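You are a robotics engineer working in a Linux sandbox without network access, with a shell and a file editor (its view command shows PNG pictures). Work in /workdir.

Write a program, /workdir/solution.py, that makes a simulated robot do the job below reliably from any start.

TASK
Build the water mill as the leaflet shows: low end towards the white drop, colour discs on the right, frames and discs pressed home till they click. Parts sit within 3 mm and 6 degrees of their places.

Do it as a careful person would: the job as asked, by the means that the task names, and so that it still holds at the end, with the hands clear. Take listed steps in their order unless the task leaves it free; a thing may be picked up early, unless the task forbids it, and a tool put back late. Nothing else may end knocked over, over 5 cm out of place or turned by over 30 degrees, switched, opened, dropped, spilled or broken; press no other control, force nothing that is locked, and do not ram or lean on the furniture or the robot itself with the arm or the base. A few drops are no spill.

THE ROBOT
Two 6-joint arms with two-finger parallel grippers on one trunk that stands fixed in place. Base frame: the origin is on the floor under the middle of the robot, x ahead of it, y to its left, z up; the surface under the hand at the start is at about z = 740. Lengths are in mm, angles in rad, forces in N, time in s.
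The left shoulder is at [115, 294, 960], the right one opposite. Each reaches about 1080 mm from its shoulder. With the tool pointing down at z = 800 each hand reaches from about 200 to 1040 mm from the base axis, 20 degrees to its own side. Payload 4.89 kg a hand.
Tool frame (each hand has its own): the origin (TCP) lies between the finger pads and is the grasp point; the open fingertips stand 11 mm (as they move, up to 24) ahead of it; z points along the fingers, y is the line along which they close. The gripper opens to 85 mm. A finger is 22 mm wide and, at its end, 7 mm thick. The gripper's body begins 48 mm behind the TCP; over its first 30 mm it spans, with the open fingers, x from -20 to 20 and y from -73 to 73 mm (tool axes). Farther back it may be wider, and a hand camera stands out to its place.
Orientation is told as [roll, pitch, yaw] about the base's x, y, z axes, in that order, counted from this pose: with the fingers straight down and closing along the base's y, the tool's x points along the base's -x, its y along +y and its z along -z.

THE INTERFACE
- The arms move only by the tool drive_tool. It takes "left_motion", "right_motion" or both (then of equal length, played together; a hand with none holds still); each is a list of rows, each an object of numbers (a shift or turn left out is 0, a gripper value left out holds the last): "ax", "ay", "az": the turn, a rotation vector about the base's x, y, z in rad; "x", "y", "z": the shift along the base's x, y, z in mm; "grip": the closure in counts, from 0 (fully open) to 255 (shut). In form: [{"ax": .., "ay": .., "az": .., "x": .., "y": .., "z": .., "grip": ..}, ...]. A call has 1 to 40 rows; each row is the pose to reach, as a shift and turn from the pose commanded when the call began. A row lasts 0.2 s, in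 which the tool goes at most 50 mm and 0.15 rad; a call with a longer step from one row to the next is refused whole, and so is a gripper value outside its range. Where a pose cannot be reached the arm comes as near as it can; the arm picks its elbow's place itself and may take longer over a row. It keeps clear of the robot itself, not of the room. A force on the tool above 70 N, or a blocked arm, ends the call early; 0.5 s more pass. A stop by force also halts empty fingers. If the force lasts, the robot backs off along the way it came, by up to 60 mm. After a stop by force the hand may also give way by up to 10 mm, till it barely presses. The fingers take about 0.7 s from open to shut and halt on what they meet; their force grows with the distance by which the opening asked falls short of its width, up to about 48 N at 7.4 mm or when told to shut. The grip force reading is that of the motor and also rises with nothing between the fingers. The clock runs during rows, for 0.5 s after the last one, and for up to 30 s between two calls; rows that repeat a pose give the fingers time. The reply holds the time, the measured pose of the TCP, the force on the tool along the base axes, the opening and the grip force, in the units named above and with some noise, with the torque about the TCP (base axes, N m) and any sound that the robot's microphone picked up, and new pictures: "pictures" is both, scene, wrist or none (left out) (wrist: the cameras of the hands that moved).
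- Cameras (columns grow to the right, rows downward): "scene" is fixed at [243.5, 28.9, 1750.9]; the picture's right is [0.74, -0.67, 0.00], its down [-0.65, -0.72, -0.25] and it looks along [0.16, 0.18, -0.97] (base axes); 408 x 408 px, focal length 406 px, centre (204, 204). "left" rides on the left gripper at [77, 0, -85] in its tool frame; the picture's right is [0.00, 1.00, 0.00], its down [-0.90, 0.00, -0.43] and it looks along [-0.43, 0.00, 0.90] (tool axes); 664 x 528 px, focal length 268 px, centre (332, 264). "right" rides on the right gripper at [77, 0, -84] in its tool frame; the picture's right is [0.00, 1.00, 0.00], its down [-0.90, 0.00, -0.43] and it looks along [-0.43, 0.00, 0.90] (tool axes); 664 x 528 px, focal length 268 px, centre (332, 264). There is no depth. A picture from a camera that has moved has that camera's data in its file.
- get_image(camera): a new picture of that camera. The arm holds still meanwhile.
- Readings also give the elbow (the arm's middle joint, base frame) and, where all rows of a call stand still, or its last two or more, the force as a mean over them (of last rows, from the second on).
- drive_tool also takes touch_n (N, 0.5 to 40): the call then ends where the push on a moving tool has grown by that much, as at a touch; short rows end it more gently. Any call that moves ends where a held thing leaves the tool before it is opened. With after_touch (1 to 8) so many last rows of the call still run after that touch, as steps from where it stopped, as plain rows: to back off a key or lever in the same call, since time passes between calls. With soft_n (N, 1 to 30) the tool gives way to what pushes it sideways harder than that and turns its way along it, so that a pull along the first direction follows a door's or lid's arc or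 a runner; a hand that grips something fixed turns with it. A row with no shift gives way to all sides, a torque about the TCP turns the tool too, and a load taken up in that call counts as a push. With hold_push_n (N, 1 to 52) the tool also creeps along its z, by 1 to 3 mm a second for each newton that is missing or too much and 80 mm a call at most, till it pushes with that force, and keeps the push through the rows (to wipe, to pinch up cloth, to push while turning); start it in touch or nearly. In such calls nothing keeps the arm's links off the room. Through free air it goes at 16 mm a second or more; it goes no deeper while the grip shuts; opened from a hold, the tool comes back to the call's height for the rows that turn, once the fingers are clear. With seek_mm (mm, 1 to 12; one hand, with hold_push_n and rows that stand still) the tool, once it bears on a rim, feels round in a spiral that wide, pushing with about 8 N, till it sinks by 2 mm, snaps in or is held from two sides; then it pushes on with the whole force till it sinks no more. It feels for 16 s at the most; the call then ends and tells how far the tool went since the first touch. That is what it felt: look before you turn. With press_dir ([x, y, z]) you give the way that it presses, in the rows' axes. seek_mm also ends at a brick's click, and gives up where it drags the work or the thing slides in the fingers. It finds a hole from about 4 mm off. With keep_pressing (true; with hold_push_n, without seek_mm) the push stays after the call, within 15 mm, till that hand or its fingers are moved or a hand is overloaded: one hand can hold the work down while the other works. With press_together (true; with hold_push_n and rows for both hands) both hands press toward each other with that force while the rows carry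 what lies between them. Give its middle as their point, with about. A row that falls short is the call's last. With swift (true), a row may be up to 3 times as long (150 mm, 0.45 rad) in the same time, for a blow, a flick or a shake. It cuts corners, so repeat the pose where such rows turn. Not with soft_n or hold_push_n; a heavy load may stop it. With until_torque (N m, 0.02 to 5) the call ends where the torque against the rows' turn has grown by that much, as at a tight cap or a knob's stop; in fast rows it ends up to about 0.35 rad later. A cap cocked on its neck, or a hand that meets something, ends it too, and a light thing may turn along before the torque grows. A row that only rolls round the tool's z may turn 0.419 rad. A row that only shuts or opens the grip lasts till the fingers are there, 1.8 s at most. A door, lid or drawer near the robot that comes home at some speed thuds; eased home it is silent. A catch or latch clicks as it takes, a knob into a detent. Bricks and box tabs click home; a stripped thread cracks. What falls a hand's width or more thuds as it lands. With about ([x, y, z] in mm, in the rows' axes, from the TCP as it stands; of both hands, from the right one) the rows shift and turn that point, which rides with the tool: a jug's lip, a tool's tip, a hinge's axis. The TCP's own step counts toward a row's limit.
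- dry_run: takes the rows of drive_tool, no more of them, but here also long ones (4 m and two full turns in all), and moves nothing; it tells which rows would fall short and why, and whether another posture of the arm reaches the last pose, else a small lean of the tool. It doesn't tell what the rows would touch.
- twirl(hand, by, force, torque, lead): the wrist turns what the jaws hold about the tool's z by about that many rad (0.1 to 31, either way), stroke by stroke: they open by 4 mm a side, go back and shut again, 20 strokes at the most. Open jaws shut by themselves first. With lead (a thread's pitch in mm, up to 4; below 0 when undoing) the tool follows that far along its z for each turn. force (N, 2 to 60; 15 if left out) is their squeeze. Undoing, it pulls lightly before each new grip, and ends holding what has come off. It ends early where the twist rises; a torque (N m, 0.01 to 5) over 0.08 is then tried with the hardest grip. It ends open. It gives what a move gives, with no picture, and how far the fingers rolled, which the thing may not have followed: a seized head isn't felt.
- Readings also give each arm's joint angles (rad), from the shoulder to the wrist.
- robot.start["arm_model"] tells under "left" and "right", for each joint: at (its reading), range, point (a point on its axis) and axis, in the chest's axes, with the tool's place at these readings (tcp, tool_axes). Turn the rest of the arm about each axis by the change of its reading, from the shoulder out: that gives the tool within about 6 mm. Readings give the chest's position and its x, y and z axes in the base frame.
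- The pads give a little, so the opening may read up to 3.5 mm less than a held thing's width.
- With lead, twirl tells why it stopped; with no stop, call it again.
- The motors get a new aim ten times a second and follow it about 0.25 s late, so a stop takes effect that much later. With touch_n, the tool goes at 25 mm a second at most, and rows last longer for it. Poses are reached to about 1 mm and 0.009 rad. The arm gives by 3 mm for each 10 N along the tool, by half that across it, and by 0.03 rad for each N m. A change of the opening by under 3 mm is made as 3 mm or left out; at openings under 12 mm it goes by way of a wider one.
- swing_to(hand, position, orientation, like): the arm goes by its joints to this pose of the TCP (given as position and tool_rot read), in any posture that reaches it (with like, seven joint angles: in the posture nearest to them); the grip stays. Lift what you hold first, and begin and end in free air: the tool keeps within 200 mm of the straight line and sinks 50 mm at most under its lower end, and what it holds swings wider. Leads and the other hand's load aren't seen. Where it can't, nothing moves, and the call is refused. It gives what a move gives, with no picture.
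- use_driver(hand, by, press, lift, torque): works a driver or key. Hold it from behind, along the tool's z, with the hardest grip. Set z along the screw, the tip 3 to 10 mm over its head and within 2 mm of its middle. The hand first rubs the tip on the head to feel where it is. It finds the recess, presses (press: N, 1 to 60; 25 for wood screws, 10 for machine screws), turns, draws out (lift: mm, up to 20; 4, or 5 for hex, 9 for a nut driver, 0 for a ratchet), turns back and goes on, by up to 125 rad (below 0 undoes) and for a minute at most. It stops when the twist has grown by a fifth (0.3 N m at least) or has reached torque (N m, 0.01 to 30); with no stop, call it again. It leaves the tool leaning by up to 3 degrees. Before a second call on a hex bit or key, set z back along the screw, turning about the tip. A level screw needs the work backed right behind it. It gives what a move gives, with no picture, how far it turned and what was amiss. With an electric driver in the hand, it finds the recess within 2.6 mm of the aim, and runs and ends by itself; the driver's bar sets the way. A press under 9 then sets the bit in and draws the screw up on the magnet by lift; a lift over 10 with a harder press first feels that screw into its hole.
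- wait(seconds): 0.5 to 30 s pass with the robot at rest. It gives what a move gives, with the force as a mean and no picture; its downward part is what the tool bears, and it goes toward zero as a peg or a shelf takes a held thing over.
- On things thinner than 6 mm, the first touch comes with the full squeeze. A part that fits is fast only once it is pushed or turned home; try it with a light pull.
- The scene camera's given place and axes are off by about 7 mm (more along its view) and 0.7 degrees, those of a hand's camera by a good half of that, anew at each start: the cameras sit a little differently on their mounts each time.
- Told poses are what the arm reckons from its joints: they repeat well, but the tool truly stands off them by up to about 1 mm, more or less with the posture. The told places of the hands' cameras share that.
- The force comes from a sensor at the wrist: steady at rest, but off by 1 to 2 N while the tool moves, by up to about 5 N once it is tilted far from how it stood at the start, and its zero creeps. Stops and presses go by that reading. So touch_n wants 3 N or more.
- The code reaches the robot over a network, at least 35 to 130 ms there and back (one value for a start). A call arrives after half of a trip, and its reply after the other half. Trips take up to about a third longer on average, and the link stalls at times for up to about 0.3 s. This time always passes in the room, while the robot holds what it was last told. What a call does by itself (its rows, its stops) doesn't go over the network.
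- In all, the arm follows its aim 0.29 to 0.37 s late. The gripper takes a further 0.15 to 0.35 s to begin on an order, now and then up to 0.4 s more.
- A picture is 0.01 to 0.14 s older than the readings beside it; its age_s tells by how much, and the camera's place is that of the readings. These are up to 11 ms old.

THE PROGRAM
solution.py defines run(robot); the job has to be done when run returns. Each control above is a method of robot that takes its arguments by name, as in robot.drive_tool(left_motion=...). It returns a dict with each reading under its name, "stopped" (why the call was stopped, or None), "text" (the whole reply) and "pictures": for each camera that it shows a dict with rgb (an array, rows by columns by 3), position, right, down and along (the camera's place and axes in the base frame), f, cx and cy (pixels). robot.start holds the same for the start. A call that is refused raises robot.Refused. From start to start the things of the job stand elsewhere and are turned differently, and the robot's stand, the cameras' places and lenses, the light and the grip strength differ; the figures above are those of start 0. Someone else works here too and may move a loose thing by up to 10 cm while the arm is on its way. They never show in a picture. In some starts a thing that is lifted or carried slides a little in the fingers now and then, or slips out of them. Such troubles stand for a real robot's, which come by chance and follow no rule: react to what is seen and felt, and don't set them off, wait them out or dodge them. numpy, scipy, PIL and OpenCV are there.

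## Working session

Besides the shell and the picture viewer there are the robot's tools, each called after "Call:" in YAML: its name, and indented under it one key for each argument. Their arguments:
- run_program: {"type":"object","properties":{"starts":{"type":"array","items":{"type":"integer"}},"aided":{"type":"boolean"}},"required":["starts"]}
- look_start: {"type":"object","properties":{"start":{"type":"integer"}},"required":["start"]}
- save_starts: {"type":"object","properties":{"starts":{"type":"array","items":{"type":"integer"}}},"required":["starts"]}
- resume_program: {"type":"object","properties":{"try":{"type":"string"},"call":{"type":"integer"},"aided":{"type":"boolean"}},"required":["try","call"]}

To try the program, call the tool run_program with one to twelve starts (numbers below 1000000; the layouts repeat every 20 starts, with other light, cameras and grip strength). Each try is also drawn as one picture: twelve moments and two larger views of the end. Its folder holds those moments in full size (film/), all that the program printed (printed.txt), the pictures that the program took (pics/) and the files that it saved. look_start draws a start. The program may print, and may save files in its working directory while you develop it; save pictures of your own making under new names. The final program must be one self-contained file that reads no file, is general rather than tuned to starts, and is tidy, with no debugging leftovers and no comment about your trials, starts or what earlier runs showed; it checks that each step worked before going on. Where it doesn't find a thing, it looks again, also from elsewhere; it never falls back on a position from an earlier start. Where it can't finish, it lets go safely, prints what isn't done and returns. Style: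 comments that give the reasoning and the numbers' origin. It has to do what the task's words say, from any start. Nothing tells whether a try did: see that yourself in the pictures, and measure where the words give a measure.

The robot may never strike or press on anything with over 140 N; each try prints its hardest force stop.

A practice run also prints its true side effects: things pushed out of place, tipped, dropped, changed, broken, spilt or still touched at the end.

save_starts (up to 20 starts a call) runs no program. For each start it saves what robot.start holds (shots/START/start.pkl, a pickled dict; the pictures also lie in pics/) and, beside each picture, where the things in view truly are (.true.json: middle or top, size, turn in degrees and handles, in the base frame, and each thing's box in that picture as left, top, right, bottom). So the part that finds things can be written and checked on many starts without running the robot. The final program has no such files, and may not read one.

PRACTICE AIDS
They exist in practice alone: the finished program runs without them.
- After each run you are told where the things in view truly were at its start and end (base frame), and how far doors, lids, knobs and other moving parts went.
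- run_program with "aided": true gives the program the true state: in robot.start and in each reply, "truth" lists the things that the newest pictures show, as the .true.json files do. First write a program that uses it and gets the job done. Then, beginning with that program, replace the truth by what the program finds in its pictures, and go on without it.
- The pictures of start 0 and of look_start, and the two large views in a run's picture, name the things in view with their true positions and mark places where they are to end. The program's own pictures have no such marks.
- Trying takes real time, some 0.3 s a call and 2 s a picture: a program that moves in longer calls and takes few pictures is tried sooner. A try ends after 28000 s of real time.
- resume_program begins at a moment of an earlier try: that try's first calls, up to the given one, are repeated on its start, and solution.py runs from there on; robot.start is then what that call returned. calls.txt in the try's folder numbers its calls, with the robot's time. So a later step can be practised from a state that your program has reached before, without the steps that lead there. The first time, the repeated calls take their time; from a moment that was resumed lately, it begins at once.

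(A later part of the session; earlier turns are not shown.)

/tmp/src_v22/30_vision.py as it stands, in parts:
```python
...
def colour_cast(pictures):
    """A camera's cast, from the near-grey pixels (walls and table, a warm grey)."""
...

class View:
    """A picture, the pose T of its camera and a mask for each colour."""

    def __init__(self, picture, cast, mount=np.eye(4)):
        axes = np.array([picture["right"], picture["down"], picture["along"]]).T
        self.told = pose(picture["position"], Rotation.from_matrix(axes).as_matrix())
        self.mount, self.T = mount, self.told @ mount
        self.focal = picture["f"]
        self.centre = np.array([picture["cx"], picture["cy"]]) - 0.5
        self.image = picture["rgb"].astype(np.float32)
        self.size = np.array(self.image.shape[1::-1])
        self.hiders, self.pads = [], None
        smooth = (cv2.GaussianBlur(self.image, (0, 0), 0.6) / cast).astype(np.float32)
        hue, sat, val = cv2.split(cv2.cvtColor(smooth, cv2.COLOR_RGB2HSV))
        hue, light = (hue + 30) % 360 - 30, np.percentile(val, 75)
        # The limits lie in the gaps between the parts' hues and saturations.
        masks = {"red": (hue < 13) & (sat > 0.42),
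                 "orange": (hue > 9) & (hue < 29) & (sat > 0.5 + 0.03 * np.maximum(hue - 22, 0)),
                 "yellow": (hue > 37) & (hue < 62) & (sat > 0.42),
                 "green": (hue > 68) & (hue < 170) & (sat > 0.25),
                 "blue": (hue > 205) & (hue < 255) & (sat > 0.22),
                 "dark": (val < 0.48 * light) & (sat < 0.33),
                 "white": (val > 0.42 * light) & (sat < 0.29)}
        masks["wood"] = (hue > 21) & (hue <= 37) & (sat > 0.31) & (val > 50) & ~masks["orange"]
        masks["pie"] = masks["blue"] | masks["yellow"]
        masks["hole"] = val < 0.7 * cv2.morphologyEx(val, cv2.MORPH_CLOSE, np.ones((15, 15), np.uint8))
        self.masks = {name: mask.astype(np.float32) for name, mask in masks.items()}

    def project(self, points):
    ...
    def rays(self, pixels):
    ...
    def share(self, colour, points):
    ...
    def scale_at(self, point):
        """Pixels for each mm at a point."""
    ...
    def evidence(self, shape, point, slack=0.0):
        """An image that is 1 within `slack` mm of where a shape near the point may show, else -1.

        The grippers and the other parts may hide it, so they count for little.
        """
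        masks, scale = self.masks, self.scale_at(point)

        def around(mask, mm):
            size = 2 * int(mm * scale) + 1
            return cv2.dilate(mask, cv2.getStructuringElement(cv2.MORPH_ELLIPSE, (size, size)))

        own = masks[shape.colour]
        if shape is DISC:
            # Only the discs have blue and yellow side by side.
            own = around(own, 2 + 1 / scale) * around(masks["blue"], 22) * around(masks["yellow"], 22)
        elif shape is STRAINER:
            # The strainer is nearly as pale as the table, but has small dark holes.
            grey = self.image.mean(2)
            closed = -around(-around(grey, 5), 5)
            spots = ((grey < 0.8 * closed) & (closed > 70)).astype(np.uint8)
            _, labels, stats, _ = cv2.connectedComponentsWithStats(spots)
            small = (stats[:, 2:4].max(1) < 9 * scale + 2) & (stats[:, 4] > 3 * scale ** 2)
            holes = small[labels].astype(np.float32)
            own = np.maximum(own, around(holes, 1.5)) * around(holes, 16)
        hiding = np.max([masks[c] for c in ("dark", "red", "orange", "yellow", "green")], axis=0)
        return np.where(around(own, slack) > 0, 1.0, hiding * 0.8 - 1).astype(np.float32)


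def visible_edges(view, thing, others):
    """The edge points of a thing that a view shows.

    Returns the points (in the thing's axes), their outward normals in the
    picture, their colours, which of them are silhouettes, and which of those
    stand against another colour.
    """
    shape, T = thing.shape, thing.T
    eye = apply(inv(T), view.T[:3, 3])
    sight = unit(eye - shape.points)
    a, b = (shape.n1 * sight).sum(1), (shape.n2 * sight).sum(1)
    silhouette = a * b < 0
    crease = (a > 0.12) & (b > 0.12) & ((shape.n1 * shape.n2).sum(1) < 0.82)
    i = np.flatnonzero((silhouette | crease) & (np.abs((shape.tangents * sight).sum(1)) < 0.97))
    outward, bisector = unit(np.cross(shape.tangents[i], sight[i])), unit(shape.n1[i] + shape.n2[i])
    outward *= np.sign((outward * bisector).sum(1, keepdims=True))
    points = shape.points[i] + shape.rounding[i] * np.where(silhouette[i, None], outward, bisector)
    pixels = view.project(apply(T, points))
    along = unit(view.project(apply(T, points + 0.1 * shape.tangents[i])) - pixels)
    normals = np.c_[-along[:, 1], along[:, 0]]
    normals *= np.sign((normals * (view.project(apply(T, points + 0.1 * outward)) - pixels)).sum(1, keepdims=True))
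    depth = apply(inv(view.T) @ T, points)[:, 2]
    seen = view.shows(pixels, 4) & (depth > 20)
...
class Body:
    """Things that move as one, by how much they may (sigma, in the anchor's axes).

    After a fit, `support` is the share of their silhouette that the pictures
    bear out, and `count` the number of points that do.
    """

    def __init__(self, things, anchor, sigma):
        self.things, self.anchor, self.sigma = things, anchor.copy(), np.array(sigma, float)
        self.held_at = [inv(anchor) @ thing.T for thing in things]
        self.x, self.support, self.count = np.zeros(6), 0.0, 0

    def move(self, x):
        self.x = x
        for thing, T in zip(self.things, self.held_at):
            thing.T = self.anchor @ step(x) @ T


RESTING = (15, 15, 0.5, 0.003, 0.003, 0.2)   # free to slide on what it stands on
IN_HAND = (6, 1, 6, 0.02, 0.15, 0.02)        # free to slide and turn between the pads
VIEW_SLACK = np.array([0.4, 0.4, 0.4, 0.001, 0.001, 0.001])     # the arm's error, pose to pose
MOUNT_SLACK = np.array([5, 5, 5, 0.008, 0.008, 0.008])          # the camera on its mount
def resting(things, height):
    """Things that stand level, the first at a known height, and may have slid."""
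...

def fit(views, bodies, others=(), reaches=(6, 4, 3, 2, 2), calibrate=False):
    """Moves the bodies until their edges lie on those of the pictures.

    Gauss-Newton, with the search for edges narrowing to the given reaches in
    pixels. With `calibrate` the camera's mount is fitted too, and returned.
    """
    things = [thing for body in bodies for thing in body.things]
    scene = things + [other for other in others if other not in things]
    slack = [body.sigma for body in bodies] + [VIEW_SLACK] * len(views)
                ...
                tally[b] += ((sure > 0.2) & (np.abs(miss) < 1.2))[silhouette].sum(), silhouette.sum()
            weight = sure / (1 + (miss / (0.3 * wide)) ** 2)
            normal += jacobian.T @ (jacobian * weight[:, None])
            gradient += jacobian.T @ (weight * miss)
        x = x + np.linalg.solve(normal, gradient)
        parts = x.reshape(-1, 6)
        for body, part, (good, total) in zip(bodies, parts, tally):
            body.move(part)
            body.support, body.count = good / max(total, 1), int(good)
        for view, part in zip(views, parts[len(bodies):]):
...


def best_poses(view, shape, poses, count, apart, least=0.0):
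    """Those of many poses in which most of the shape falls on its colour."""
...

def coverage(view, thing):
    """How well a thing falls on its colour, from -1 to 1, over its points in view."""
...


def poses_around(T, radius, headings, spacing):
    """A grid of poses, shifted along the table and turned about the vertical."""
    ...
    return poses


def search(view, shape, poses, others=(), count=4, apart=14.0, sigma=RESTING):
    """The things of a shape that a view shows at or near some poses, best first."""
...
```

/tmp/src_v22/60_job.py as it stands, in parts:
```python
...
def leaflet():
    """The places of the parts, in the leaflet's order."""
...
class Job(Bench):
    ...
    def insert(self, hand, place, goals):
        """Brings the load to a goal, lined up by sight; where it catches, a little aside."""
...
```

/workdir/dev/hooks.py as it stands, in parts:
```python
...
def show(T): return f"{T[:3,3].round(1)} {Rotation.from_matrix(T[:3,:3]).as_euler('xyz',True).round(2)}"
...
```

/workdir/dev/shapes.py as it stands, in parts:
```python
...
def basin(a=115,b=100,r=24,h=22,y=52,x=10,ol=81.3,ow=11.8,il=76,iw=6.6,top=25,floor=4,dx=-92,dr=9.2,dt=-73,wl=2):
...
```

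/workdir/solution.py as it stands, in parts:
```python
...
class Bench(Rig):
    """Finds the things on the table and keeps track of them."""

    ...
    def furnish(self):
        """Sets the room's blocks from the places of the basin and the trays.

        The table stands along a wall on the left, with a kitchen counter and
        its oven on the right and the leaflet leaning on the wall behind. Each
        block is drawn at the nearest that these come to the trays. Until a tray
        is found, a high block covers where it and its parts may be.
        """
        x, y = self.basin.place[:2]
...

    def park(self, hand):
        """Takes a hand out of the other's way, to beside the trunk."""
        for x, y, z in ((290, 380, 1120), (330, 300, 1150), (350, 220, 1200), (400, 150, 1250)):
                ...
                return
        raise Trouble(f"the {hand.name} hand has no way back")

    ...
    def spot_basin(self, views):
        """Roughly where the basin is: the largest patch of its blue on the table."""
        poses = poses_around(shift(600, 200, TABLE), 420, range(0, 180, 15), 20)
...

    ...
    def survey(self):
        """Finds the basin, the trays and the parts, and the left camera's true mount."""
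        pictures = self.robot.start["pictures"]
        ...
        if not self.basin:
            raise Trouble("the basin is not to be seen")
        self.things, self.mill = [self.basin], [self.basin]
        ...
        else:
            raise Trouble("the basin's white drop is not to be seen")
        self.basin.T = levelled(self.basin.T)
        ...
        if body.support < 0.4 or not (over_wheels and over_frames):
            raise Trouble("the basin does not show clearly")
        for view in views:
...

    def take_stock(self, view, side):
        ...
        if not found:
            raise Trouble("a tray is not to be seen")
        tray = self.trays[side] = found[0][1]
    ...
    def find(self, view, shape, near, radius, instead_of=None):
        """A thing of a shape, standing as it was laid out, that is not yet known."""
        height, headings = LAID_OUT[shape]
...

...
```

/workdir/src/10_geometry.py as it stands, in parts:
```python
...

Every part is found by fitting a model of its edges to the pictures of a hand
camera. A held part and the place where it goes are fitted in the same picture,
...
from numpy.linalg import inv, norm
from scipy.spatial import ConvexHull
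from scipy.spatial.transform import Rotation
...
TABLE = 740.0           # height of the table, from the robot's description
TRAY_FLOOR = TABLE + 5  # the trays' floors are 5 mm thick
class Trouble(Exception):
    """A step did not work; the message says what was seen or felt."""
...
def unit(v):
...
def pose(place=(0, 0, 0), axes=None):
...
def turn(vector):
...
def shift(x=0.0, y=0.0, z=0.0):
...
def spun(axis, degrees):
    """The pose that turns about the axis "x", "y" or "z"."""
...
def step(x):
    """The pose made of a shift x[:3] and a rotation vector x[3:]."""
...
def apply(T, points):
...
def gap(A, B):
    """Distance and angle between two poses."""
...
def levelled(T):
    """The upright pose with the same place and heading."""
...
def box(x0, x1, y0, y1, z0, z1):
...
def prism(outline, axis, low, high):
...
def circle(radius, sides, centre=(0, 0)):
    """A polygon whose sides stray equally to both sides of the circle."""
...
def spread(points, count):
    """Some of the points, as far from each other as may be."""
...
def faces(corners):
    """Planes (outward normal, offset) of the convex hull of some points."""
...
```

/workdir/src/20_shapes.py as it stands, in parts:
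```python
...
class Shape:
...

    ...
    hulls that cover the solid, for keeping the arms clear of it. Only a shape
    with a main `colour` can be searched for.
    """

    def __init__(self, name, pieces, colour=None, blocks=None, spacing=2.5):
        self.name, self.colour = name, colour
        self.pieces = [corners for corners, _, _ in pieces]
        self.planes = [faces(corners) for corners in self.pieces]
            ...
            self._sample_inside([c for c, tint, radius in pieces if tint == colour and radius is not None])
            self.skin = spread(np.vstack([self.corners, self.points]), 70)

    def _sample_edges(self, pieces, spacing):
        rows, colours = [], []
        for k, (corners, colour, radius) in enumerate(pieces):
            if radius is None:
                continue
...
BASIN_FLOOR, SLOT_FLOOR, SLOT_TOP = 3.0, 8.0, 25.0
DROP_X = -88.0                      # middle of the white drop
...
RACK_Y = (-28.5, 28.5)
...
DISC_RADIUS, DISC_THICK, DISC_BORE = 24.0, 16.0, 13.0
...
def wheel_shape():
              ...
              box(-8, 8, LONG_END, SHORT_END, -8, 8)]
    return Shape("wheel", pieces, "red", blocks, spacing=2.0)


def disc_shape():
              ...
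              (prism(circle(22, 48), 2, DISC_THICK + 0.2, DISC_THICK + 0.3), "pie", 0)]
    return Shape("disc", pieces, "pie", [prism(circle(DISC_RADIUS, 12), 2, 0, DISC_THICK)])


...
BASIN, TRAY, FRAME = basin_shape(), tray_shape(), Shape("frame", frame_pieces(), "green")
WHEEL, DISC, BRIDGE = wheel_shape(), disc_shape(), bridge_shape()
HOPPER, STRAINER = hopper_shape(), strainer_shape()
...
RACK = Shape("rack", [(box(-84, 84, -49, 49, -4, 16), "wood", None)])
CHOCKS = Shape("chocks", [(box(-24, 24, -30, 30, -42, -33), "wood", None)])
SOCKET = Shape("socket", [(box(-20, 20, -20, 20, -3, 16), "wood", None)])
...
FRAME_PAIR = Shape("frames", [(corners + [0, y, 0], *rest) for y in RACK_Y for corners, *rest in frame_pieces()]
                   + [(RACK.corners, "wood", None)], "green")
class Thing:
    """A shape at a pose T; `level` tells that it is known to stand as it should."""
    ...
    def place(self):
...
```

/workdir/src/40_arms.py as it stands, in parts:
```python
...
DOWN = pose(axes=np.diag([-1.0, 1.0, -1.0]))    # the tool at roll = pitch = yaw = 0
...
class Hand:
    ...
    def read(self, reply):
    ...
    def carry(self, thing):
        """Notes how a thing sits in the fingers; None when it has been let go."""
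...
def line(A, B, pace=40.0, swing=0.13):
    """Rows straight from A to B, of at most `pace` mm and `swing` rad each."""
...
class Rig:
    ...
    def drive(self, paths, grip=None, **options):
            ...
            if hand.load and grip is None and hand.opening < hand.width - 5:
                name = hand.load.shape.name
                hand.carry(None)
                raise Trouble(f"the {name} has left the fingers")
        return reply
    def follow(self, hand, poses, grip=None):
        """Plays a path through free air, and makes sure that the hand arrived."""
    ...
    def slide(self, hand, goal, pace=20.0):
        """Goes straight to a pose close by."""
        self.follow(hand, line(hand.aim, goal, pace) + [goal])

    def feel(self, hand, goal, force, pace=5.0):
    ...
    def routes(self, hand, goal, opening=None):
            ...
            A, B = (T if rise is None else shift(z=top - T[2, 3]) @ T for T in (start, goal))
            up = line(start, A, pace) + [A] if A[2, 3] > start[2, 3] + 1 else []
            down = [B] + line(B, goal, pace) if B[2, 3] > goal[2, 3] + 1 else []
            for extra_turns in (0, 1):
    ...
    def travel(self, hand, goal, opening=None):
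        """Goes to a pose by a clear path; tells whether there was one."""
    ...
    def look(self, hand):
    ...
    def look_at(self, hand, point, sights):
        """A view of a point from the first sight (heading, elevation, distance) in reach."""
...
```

```bash
cd /workdir && python3 - <<'E'
def sub(s,a,b,n=1):
    assert s.count(a)>=1,a
    return s.replace(a,b) if n==0 else s.replace(a,b,n)
s=open('src/20_shapes.py').read()
s=sub(s,'''            self.skin = spread(np.vstack([self.corners, self.points]), 70)
''','''            self.skin = spread(np.vstack([self.corners, self.points]), 70)
            # What makes up its patch of colour in a picture: all but a wheel's axle.
            self.patch_tints = (colour, "white") if colour == "pie" else (colour,)
            patch = [c for c, tint, _ in pieces if tint in self.patch_tints]
            self.patch_points = spread(np.vstack(patch + [self.inside]), 40)
''')
s=sub(s,'''    with a main `colour` can be searched for.
    """

    def __init__(self, name, pieces, colour=None, blocks=None, spacing=2.5):
        self.name, self.colour = name, colour
''','''    with a main `colour` can be searched for. A round one has an `axis` (0 to 2).
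    """

    def __init__(self, name, pieces, colour=None, blocks=None, spacing=2.5, axis=None):
        self.name, self.colour, self.axis = name, colour, axis
''')
s=sub(s,'''"red", blocks, spacing=2.0)''','''"red", blocks, spacing=2.0, axis=1)''')
s=sub(s,'''[prism(circle(DISC_RADIUS, 12), 2, 0, DISC_THICK)])''','''[prism(circle(DISC_RADIUS, 24), 2, 0, DISC_THICK)], axis=2)''')
open('src/20_shapes.py','w').write(s)

s=open('src/40_arms.py').read()
s=sub(s,"up = line(start, A, pace) + [A] if","up = line(start, A, pace) + [A, A] if")
s=sub(s,"down = [B] + line(B, goal, pace) if","down = [B, B] + line(B, goal, pace) if")
s=sub(s,'''        """Goes straight to a pose close by."""
        self.follow(hand, line(hand.aim, goal, pace) + [goal])
''','''        """Goes straight to a pose close by, on a way that the caller knows to be free."""
        self.follow(hand, line(hand.aim, goal, pace) + [goal])
''')
open('src/40_arms.py','w').write(s)

s=open('src/30_vision.py').read()
s=sub(s,'''                 "white": (val > 0.42 * light) & (sat < 0.29)}
''','''                 "white": (val > 0.42 * light) & (sat < 0.29),     # also in shade; so is the table
                 "bright": (val > 0.8 * light) & (sat < 0.145)}    # white that faces up; the table is not
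''')
s=sub(s,'''class View:
''','''def grown(mask, pixels):
    size = 2 * int(pixels) + 1
    return cv2.dilate(mask, cv2.getStructuringElement(cv2.MORPH_ELLIPSE, (size, size)))


def closed(mask, pixels):
    return -grown(-grown(mask, pixels), pixels)


class View:
''')
a=s.index("        def around(mask, mm):"); b=s.index("def visible_edges")
s=s[:a].rstrip()+'''
        own = masks[shape.colour]
        if shape is DISC:
            # Only the discs have blue and yellow side by side.
            own = grown(own, 2 * scale + 1) * grown(masks["blue"], 22 * scale) * grown(masks["yellow"], 22 * scale)
        elif shape is STRAINER:
            # The strainer is nearly as pale as the table, but has small dark holes.
            grey = self.image.mean(2)
            filled = closed(grey, 5 * scale)
            spots = ((grey < 0.8 * filled) & (filled > 70)).astype(np.uint8)
            _, labels, stats, _ = cv2.connectedComponentsWithStats(spots)
            small = (stats[:, 2:4].max(1) < 9 * scale + 2) & (stats[:, 4] > 3 * scale ** 2)
            holes = small[labels].astype(np.float32)
            own = np.maximum(own, grown(holes, 1.5 * scale)) * grown(holes, 16 * scale)
        return np.where(grown(own, slack * scale) > 0, 1.0, masks["hiding"] * 0.8 - 1).astype(np.float32)

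    def outline(self, things, tints):
        """A mask of where the pieces of some colours of some things are in the picture."""
        mask = np.zeros(self.image.shape[:2], np.float32)
        for thing in things:
            for corners, tint in zip(thing.shape.pieces, thing.shape.tints):
                if tint in tints and apply(inv(self.T) @ thing.T, corners)[:, 2].min() > 20:
                    pixels = self.project(apply(thing.T, corners)).round().astype(np.int32)
                    cv2.fillConvexPoly(mask, cv2.convexHull(pixels), 1)
        return mask

    def stray(self, shape, known, point):
        """A mask of a shape's colour where none of the known things accounts for it."""
        scale, mask = self.scale_at(point), np.zeros(self.image.shape[:2], np.float32)
        for tint in shape.patch_tints:
            colour = {"white": "bright", "pie": "yellow"}.get(tint, tint)
            alike = ("yellow", "pie") if colour == "yellow" else (tint, "pie") if tint == "white" else (tint,)
            mask = np.maximum(mask, self.masks[colour] - grown(self.outline(known, alike), 3 * scale + 1))
        mask = grown(-grown(-mask, 1), 1)
        # A disc's blue sectors and a strainer's holes are filled in.
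        return closed(mask, 8 * scale) if "white" in shape.patch_tints else mask


'''+s[b:]
s=sub(s,'''        masks["hole"] =''','''        masks["hiding"] = np.any([masks[c] for c in ("dark", "red", "orange", "yellow", "green")], axis=0)
        masks["hole"] =''')
s=sub(s,'''    After a fit, `support` is the share of their silhouette that the pictures
    bear out, and `count` the number of points that do.
''','''    After a fit, `count` is the number of their silhouette's points in view, and
    `support` the share of these that the pictures bear out.
''')
s=sub(s,"body.support, body.count = good / max(total, 1), int(good)","body.support, body.count = good / max(total, 1), int(total)")
s=sub(s,'''VIEW_SLACK =''','''LYING = (8, 8, 8, 0.15, 0.15, 0.15)          # anyhow
VIEW_SLACK =''')
s=sub(s,'''def fit(views, bodies''','''def floating(thing, sigma):
    """A thing that may be off in any way about its middle, but for turns that do not show."""
    sigma = np.array(sigma, float)
    if thing.shape.axis is not None:
        sigma[3 + thing.shape.axis] = 1e-4
    return Body([thing], pose(thing.middle, thing.T[:3, :3]), sigma)


def fit(views, bodies''')
a=s.index("def search(view")
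s=s[:a]+'''def search(view, shape, poses, others=(), count=4, apart=14.0, sigma=RESTING, anchor=None):
    """The things of a shape that a view shows at or near some poses, with their support, best first."""
    found = []
    for T in best_poses(view, shape, poses, count, apart):
        thing = Thing(shape, T)
        body = Body([thing], levelled(T) if anchor is None else anchor, sigma)
        fit([view], [body], others, (10, 8, 6, 4, 3, 2))
        view.T = view.told @ view.mount
        if body.count * body.support >= 15:
            found.append((body.support, thing))
    return sorted(found, key=lambda pair: -pair[0])


def blobs(mask):
    """The connected patches of a mask as (area, middle, mask), the largest first."""
    _, labels, stats, middles = cv2.connectedComponentsWithStats(mask.astype(np.uint8))
    for k in 1 + np.argsort(-stats[1:, 4]):
        yield stats[k, 4], middles[k], labels == k


class Patch:
    """What a view shows of a part that lies anyhow near a point."""

    def __init__(self, view, shape, known, near):
        self.view, scale = view, view.scale_at(near)
        stray = view.stray(shape, known, near)
        self.own = np.zeros_like(stray)
        for area, middle, mask in itertools.islice(blobs(stray), 12):
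            if norm(middle - view.project(near)) < (shape.radius + 30) * scale and \\
                    40 < area / scale ** 2 < 6 * shape.radius ** 2:
                self.own[mask] = 1
        # The part may also be behind other things, and its white sides show no better than the table.
        hidden = np.maximum(view.masks["hiding"], view.outline(known, ("white", "pie")))
        if "white" in shape.patch_tints:
            hidden = np.maximum(hidden, grown(self.own, 14 * scale) * (1 - view.masks["blue"]))
        self.allowed = np.maximum(self.own, closed(np.maximum(self.own, hidden), 2))
        outside = cv2.distanceTransform((self.allowed == 0).astype(np.uint8), cv2.DIST_L2, 5)
        off = cv2.distanceTransform((self.own == 0).astype(np.uint8), cv2.DIST_L2, 5)
        self.distance = cv2.GaussianBlur(0.85 * outside + 0.15 * np.minimum(off, 500), (0, 0), 1)

    def likeness(self, thing):
        """The overlap of the patch and a thing's outline, as a share of both together."""
        outline = self.view.outline([thing], thing.shape.patch_tints)
        excess = (outline * (1 - 0.8 * self.allowed - 0.2 * self.own)).sum()
        return (outline * self.own).sum() / (self.own.sum() + excess + 1)


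def crossing(patches, near):
    """The point where the lines of sight through the middles of some patches meet."""
    normal, target = 1e-3 * np.eye(3), 1e-3 * near
    for patch in patches:
        ray = unit(patch.view.rays(np.argwhere(patch.own).mean(0)[::-1]))
        across = np.eye(3) - np.outer(ray, ray)
        normal, target = normal + across, target + across @ patch.view.T[:3, 3]
    return np.linalg.solve(normal, target)


def tumble(patches, shape, near, starts=300):
    """Poses in which a shape matches its patches, the best first.

    The shape starts turned in many ways, and each time those of its points that
    stick out of a patch pull it in (Gauss-Newton on the distance from the patch).
    """
    axes = Rotation.random(starts, random_state=0).as_matrix()
    middles = np.tile(crossing(patches, near), (starts, 1))
    slopes = [np.gradient(patch.distance)[::-1] for patch in patches]
    for _ in range(18):
        levers = (shape.patch_points - shape.middle) @ axes.transpose(0, 2, 1)
        points = levers + middles[:, None]
        normal, gradient, cost = 0.5 * np.diag([1, 1, 1] + [shape.radius ** 2 / 4] * 3), 0, 0
        for patch, (right, down) in zip(patches, slopes):
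            view = patch.view
            miss, right, down = (view.read(image, points, 0.0) for image in (patch.distance, right, down))
            slope = view.scale_at(near) * (right[..., None] * view.T[:3, 0] + down[..., None] * view.T[:3, 1])
            jacobian = np.concatenate([slope, np.cross(levers, slope)], axis=2)
            normal = normal + jacobian.transpose(0, 2, 1) @ jacobian
            gradient = gradient + jacobian.transpose(0, 2, 1) @ miss[..., None]
            cost = cost + miss.mean(1)
        change = -np.linalg.solve(normal, gradient)[..., 0]
        middles, axes = middles + change[:, :3], turn(change[:, 3:]) @ axes
    distinct, outlines = [], []
    for k in np.argsort(cost)[:starts // 2]:
        T = pose(middles[k] - axes[k] @ shape.middle, axes[k])
        points = apply(T, shape.skin)
        if all(cKDTree(points).query(other)[0].max() > 0.25 * shape.radius for other in outlines):
            distinct.append(Thing(shape, T, level=False))
            outlines.append(points)
    return sorted(distinct[:40], key=lambda thing: -sum(patch.likeness(thing) for patch in patches))


'''
open('src/30_vision.py','w').write(s)
s=open('src/10_geometry.py').read()
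s=sub(s,"from scipy.spatial import ConvexHull","from scipy.spatial import ConvexHull, cKDTree")
open('src/10_geometry.py','w').write(s)
E
cat > src/50_bench.py <<'E'
# ----------------------------------------------------------------- the bench

# The height of each part's origin where it is laid out (in the rack, on the
# chocks, in the socket or on the tray), and the headings that look different.
LAID_OUT = {FRAME: (TABLE + 9, range(0, 360, 6)), FRAME_PAIR: (TABLE + 9, range(0, 360, 6)),
            WHEEL: (TABLE + 47, range(0, 360, 12)), DISC: (TRAY_FLOOR, [0]),
            BRIDGE: (TRAY_FLOOR, range(0, 360, 12)), HOPPER: (TABLE + 8, range(0, 180, 12)),
            STRAINER: (TRAY_FLOOR, range(0, 180, 12))}
STANDS = {FRAME_PAIR: RACK, WHEEL: CHOCKS, HOPPER: SOCKET}
PARTS = (FRAME, FRAME, WHEEL, WHEEL, BRIDGE, HOPPER, DISC, DISC, STRAINER)
# Sights of (heading, elevation, distance) at the table to the left (1) and right (-1) of the basin.
SIGHTS = {-1: [(-35, 60, 430), (-15, 55, 430), (0, 50, 430), (-35, 60, 500)],
          1: [(90, 55, 420), (75, 55, 420), (60, 55, 420), (75, 55, 500)]}


def block(x0=-3000, x1=3000, y0=-3000, y1=3000, z0=0, z1=3000):
    return faces(box(x0, x1, y0, y1, z0, z1))


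def righted(shape, T):
    """The same pose; for a round part, the one of its like poses whose z (a disc's x) is highest."""
    if shape.axis is None:
        return T
    return max((T @ spun("xyz"[shape.axis], angle) for angle in range(360)),
               key=lambda T: T[2, 0 if shape is DISC else 2])


class Bench(Rig):
    """Finds the things on the table and keeps track of them."""

    def __init__(self, robot):
        super().__init__(robot)
        self.basin, self.mill, self.trays, self.walls = None, [], {}, []
        # The left wall is not nearer than the arm reaches out at the start.
        balls = self.left.balls(self.left.T)
        self.wall = (balls[:, 1] + balls[:, 3]).max() if balls is not None else 0.0

    def loose(self, *shapes):
        return [t for t in self.things if t.shape in shapes and t not in (*self.mill, self.left.load)]

    def missing(self):
        """The shapes of the parts whose places are not known."""
        shapes = list(PARTS)
        for thing in self.things:
            if thing.shape in shapes:
                shapes.remove(thing.shape)
        return shapes

    def furnish(self):
        """Sets the room's blocks from the places of the basin and the trays.

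        The table stands along a wall on the left, with a kitchen counter and
        its oven on the right and the leaflet leaning on the wall behind. Each
        block is drawn at the nearest that these come to the trays. Until a tray
        is found, a high block covers where it and its parts may be.
        """
        x, y = self.basin.place[:2]
        self.room = [block(z1=TABLE)]
        if 1 in self.trays:
            left = self.trays[1].place
        else:
            left = (x - 60, y + 250)
            self.room.append(block(x0=x - 230, y0=y + 150, z1=TABLE + 190))
        if -1 in self.trays:
            right = self.trays[-1].place
        else:
            right = (x - 75, y - 250)
            self.room.append(block(x0=x - 230, y1=y - 120, z1=TABLE + 90))
        self.walls = [block(y0=max(self.wall + 5, left[1] + 145)),
                      block(x0=right[0] - 200, y1=right[1] - 160, z1=912),
                      block(x0=right[0] - 50, y1=right[1] - 245, z1=1200)]
        for rear, middle in ((x + 145, y), (left[0] + 180, left[1]), (right[0] + 180, right[1])):
            slope = [(rear, TABLE), (rear + 190, 1005), (rear + 190, 3000), (3000, 3000), (3000, TABLE)]
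            self.walls.append(faces(prism(slope, 1, middle - 140, middle + 140)))
        self.room += self.walls

    def on_table(self, points, beyond=0.0):
        """Which points are at most some way inside the walls, the counter and the leaflet."""
        return np.all([(points @ planes[:, :3].T + planes[:, 3]).max(-1) > -beyond for planes in self.walls], axis=0)

    def park(self, hand):
        """Takes a hand out of the other's way, to beside the trunk."""
        for x, y, z in ((290, 380, 1120), (330, 300, 1150), (350, 220, 1200), (400, 150, 1250)):
            T = shift(x, -y * hand.side, z) @ DOWN
            if gap(hand.T, T)[0] < 10 or self.travel(hand, T):
                return
        raise Trouble(f"the {hand.name} hand has no way back")

    # ---- the first look round

    def spot_basin(self):
        """Roughly where the basin is: the largest patch of its blue on the table."""
        poses = poses_around(shift(600, 200, TABLE), 420, range(0, 180, 15), 20)
        pictures = self.robot.start["pictures"]
        self.room = [block(z1=TABLE), block(x0=250, z1=TABLE + 190), block(y0=self.wall + 5)]
        for hand in (None, self.right, self.left):
            if hand:    # it may have hidden the basin
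                self.park(hand)
                pictures = {name: self.robot.get_image(camera=name)["pictures"][name] for name in pictures}
            for name in ("scene", "right", "left"):
                view = View(pictures[name], colour_cast([pictures[name]]))
                for T in best_poses(view, BASIN, poses, 1, 30, least=0.35):
                    return Thing(BASIN, T)
        raise Trouble("the basin is not to be seen")

    def find_mill(self, view):
        """Seeks the basin far round its last place, its -x end at the white drop; tells if it is found."""
        poses = poses_around(levelled(self.basin.T), 150, range(0, 180, 5), 10)
        hiders = [t for t in (self.left.load,) if t]
        found = search(view, BASIN, poses, hiders, count=5, apart=20, sigma=(15, 15, 5, 0.01, 0.01, 0.2))
        if not found or found[0][0] < (0.5 if len(self.mill) == 1 else 0.3):
            return False
        ways = [levelled(found[0][1].T) @ spun("z", half_turn) for half_turn in (0, 180)]
        if self.trays:      # it is only pushed about, not turned round
            T = min(ways, key=lambda T: gap(T, self.basin.T)[1])
        else:
            drop = np.insert(circle(4, 8, (DROP_X, 0)), 2, BASIN_FLOOR, axis=1)
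            white = [view.share("white", apply(T, drop)) for T in ways]
            if max(white) < min(white) + 0.4:
                return False
            T = ways[int(np.argmax(white))]
        T[2, 3] = TABLE
        change = T @ inv(self.basin.T)
        for thing in self.mill:
            thing.T = change @ thing.T
        return True

    def survey(self):
        """Finds the basin, the trays and the parts, and the left camera's true mount."""
        self.basin, self.trays = self.basin or self.spot_basin(), {}
        self.things, self.mill = [self.basin], [self.basin]
        self.furnish()
        self.park(self.right)
        hand = self.left
        for towards in (0, 45, 90):
            view = self.look_at(hand, self.basin.place, [(towards, 68, 340), (towards, 55, 340)])
            if view and self.find_mill(view):
                break
        else:
            raise Trouble("the basin's white drop is not to be seen")
        self.furnish()
        # The trays flank the basin. Seen from four sides, it also shows how the camera sits.
        over_wheels = self.look_aside(-1)
        close = self.look_at(hand, self.basin.middle, [(45, 50, 250), (30, 55, 270), (60, 60, 270)])
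        over_frames = self.look_aside(1)
        views = [v for v in (view, over_wheels, close, over_frames) if v]
        body = Body([self.basin], self.basin.T, (15, 15, 0.4, 0.002, 0.002, 0.1))
        mount = fit(views, [body], reaches=(14, 10, 8, 6, 6, 4, 3, 2, 2), calibrate=True)
        if body.support < 0.7 or not (over_wheels and over_frames):
            raise Trouble("the basin does not show clearly")
        hand.mount = mount
        for view in views:
            view.mount, view.T = mount, view.told @ mount
        self.take_stock(over_frames, 1, (FRAME_PAIR, BRIDGE, DISC, DISC))
        self.take_stock(over_wheels, -1, (HOPPER, WHEEL, WHEEL, STRAINER))

    def look_aside(self, side):
        return self.look_at(self.left, self.basin.place + [0, 170 * side, 20], SIGHTS[side])

    def take_stock(self, view, side, shapes):
        """Finds the left (1) or right (-1) tray and the parts laid out on it."""
        guess = shift(*self.basin.place[:2], TABLE) @ shift(y=265 * side)
        found = search(view, TRAY, poses_around(guess, 120, range(-12, 13, 3), 8), self.things, count=3)
        if not found:
            raise Trouble("a tray is not to be seen")
        tray = self.trays[side] = found[0][1]
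        self.things.append(tray)
        self.furnish()
        parts = []
        for shape in shapes:
            thing = self.find(view, shape, tray.place, 280)
            if thing:
                new = [Thing(FRAME, thing.T @ shift(y=y)) for y in RACK_Y] if shape is FRAME_PAIR else [thing]
                parts += new
                self.things += new + ([Thing(STANDS[shape], thing.T)] if shape in STANDS else [])
        if parts:   # now that it is known what hides what, all fit better
            fit([view], [resting([t], LAID_OUT[t.shape][0]) for t in parts], self.things, (6, 4, 3, 2))

    def find(self, view, shape, near, radius, instead_of=None):
        """A thing of a shape, standing as it was laid out, that is not yet known."""
        height, headings = LAID_OUT[shape]
        known = [t for t in self.things if t is not instead_of]
        poses = poses_around(shift(near[0], near[1], height), radius, headings, 8 if radius > 60 else 5)
        free = self.on_table(poses[:, :3, 3], 20)
        for twin in (t for t in known if t.shape is shape):
            free &= norm(poses[:, :3, 3] - twin.place, axis=1) > 35
        found = search(view, shape, poses[free], known, count=5) if free.any() else []
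        if found and shape is WHEEL:    # only the white axle tells its two ends apart
            ways = np.array([found[0][1].T @ spun("z", half_turn) for half_turn in (0, 180)])
            found = search(view, shape, ways, known, count=2)
        return found[0][1] if found and found[0][0] > 0.55 else None

    # ---- looking again

    def confirm(self, views, thing):
        """Fits a loose thing where it was last seen: True if it is there, None if it is hidden."""
        before = thing.T
        body = resting([thing], LAID_OUT[thing.shape][0]) if thing.level else floating(thing, (3, 3, 3) + (0.03,) * 3)
        fit(views, [body], self.things, (8, 6, 4, 3, 2, 2))
        if body.count > 30 and body.support > 0.5:
            return True
        thing.T = before
        return False if body.count > 30 else None

    def refind(self, view, thing):
        """Makes sure of a loose thing's pose just before it is grasped."""
        there = self.confirm([view], thing)
        if not there and thing.level:
            found = self.find(view, thing.shape, thing.place, 30, instead_of=thing)
            if found:
                thing.T, there = found.T, True
        if there is False:
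            self.things.remove(thing)
            raise Trouble(f"the {thing.shape.name} is not where it was")

    def measure(self, hand):
        """Fits the held part and the mill in one picture; either may have been shifted."""
        view, load = self.look(hand), hand.load
        others = [t for t in self.things if t is not load]
        for second_try in (False, True):
            before = [t.T for t in (load, *self.mill)]
            held, mill = Body([load], hand.T, IN_HAND), resting(self.mill, TABLE)
            fit([view], [held, mill], others, (8, 6, 4, 3, 2, 2))
            slid, moved = held.count > 30 and held.support < 0.55, mill.count > 60 and mill.support < 0.4
            if slid or held.count <= 30:
                load.T = before[0]
            if moved or mill.count <= 60:
                for thing, T in zip(self.mill, before[1:]):
                    thing.T = T
            if not (slid or moved) or second_try:
                break
            if slid:
                slides = itertools.product(range(-21, 22, 3), range(-21, 22, 3), np.radians(range(-45, 46, 5)))
                poses = np.array([hand.T @ step(np.array([x, 0, z, 0, a, 0])) @ hand.hold for x, z, a in slides])
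                for _, found in search(view, load.shape, poses, others, 6, 6, IN_HAND, hand.T)[:1]:
                    load.T = found.T
            if moved:
                self.find_mill(view)
        hand.carry(load)
        if slid or moved:
            raise Trouble(f"the {load.shape.name if slid else 'mill'} is not where it was")

    def misplaced(self, views, thing, slack):
        """Whether the views show a part of the mill more than `slack` mm or 5 degrees off its place."""
        goal = inv(self.basin.T) @ thing.T
        part = floating(thing, (4, 4, 4, 0.04, 0.04, 0.04))
        fit(views, [part, resting([t for t in self.mill if t is not thing], TABLE)], self.things)
        seen, thing.T = Thing(thing.shape, thing.T), self.basin.T @ goal
        off = norm(seen.middle - thing.middle) > slack or gap(seen.T, thing.T)[1] > np.radians(5)
        return part.count > 30 and (off or part.support < 0.35)

    def look_round(self, point, distance, count=3):
        """Views of a point from several sides, as far apart as the arm can get."""
        views, headings = [], []
        for towards in (10, 90, -60, 130, 50, -25, 170, -100):
            if len(views) < count and all(abs(towards - other) > 30 for other in headings):
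                sights = [(towards, elevation, distance + more) for more in (0, 70) for elevation in (55, 68, 42)]
                view = self.look_at(self.left, point, sights)
                if view:
                    views.append(view)
                    headings.append(towards)
        return views

    def review(self):
        """Looks over the whole table, and hunts for each part that is not where it was."""
        ahead = self.look_at(self.left, self.basin.middle, [(0, 65, 470), (20, 55, 470), (45, 55, 470)])
        views = [view for view in (ahead, self.look_aside(-1), self.look_aside(1)) if view]
        if not views:
            raise Trouble("the hand finds no way to look from")
        for view in views:
            before, mill = [t.T for t in self.mill], resting(self.mill, TABLE)
            fit(views, [mill], self.things)
            if mill.support > 0.4:
                break
            for thing, T in zip(self.mill, before):
                thing.T = T
            self.find_mill(view)
        self.furnish()
        # A fallen part is found first, as it may cover others.
        for shape in self.missing():
            self.hunt(views, shape)
        lost = [t for t in self.mill[1:] if self.misplaced(views, t, 5)]
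        lost += [t for t in self.loose(*PARTS) if self.confirm(views, t) is False]
        self.mill = [t for t in self.mill if t not in lost]
        self.things = [t for t in self.things if t not in lost]
        for thing in lost:
            self.hunt(views, thing.shape)

    def hunt(self, views, shape):
        """Takes a close look at the largest stray patches of a part's colour, till one is the part."""
        spots = []
        for view in views:
            for area, middle, _ in itertools.islice(blobs(view.stray(shape, self.things, self.basin.place)), 20):
                eye, ray = view.T[:3, 3], view.rays(middle)
                point = eye + ray * (TABLE + 25 - eye[2]) / min(ray[2], -0.1)
                size = area / (view.scale_at(point) * shape.radius) ** 2
                if 0.1 < size < 6 and norm(point - self.basin.place) < 520 and self.on_table(point, 40):
                    spots.append((min(size, 1.0), point))
        # A patch counts the more, the more views agree on it.
        spots.sort(key=lambda spot: -sum(size for size, point in spots if norm(point - spot[1]) < 50))
        tried = []
        for _, point in spots:
            if len(tried) < 3 and all(norm(point - other) > 70 for other in tried):
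                tried.append(point)
                # However the part lies there, it is within this block.
                (x, y, z), r = point, shape.radius
                self.room.append(block(x - r, x + r, y - r, y + r, z1=z + r))
                close = self.look_round(point, 210 + r)
                self.room.pop()
                thing = self.recognise(close, shape, point)
                if thing:
                    self.things.append(thing)
                    return

    def recognise(self, views, shape, near):
        """The part that some close views show near a point, in whatever pose; or None."""
        patches = [patch for view in views for patch in [Patch(view, shape, self.things, near)] if patch.own.any()]
        if len(patches) < 2:
            return None
        guesses = tumble(patches, shape, near)[:6]
        guesses += [Thing(shape, t.T, level=False) for t in [self.find(patches[0].view, shape, near, 60)] if t]
        if shape.axis is not None:  # its patch is the same with the ends swapped
            middle = shift(*shape.patch_points.mean(0) * np.eye(3)[shape.axis])
            guesses += [Thing(shape, t.T @ middle @ spun("x", 180) @ inv(middle), level=False) for t in guesses[:3]]
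        obstacles, rated = self.obstacles(self.left), []
        for thing in guesses:
            body = floating(thing, LYING)
            fit(views, [body], self.things, (10, 8, 6, 6, 4, 3, 2, 2))
            for view in views:
                view.T = view.told @ view.mount
            likeness = np.mean([patch.likeness(thing) for patch in patches])
            if body.support > 0.45 and likeness > 0.4 and apply(thing.T, shape.skin)[:, 2].min() > TABLE - 4:
                rated.append((body.support + likeness, thing))
        if not rated:
            return None
        thing = max(rated, key=lambda pair: pair[0])[1]
        thing.T = righted(shape, thing.T)
        return thing


E
sed -i 's/        obstacles, rated = self.obstacles(self.left), \[\]/        rated = []/' src/50_bench.py
python3 - <<'E'
s=open('/workdir/src/40_arms.py').read()
a='''                name = hand.load.shape.name
                hand.carry(None)
                raise Trouble(f"the {name} has left the fingers")'''
assert a in s
s=s.replace(a,'''                lost = hand.load
                self.things.remove(lost)
                hand.carry(None)
                raise Trouble(f"the {lost.shape.name} has left the fingers")''')
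open('/workdir/src/40_arms.py','w').write(s)
s=open('/workdir/src/30_vision.py').read()
a=s.index('def coverage('); b=s.index('def poses_around')
open('/workdir/src/30_vision.py','w').write(s[:a]+s[b:])
E
```

```text
(no output)
```

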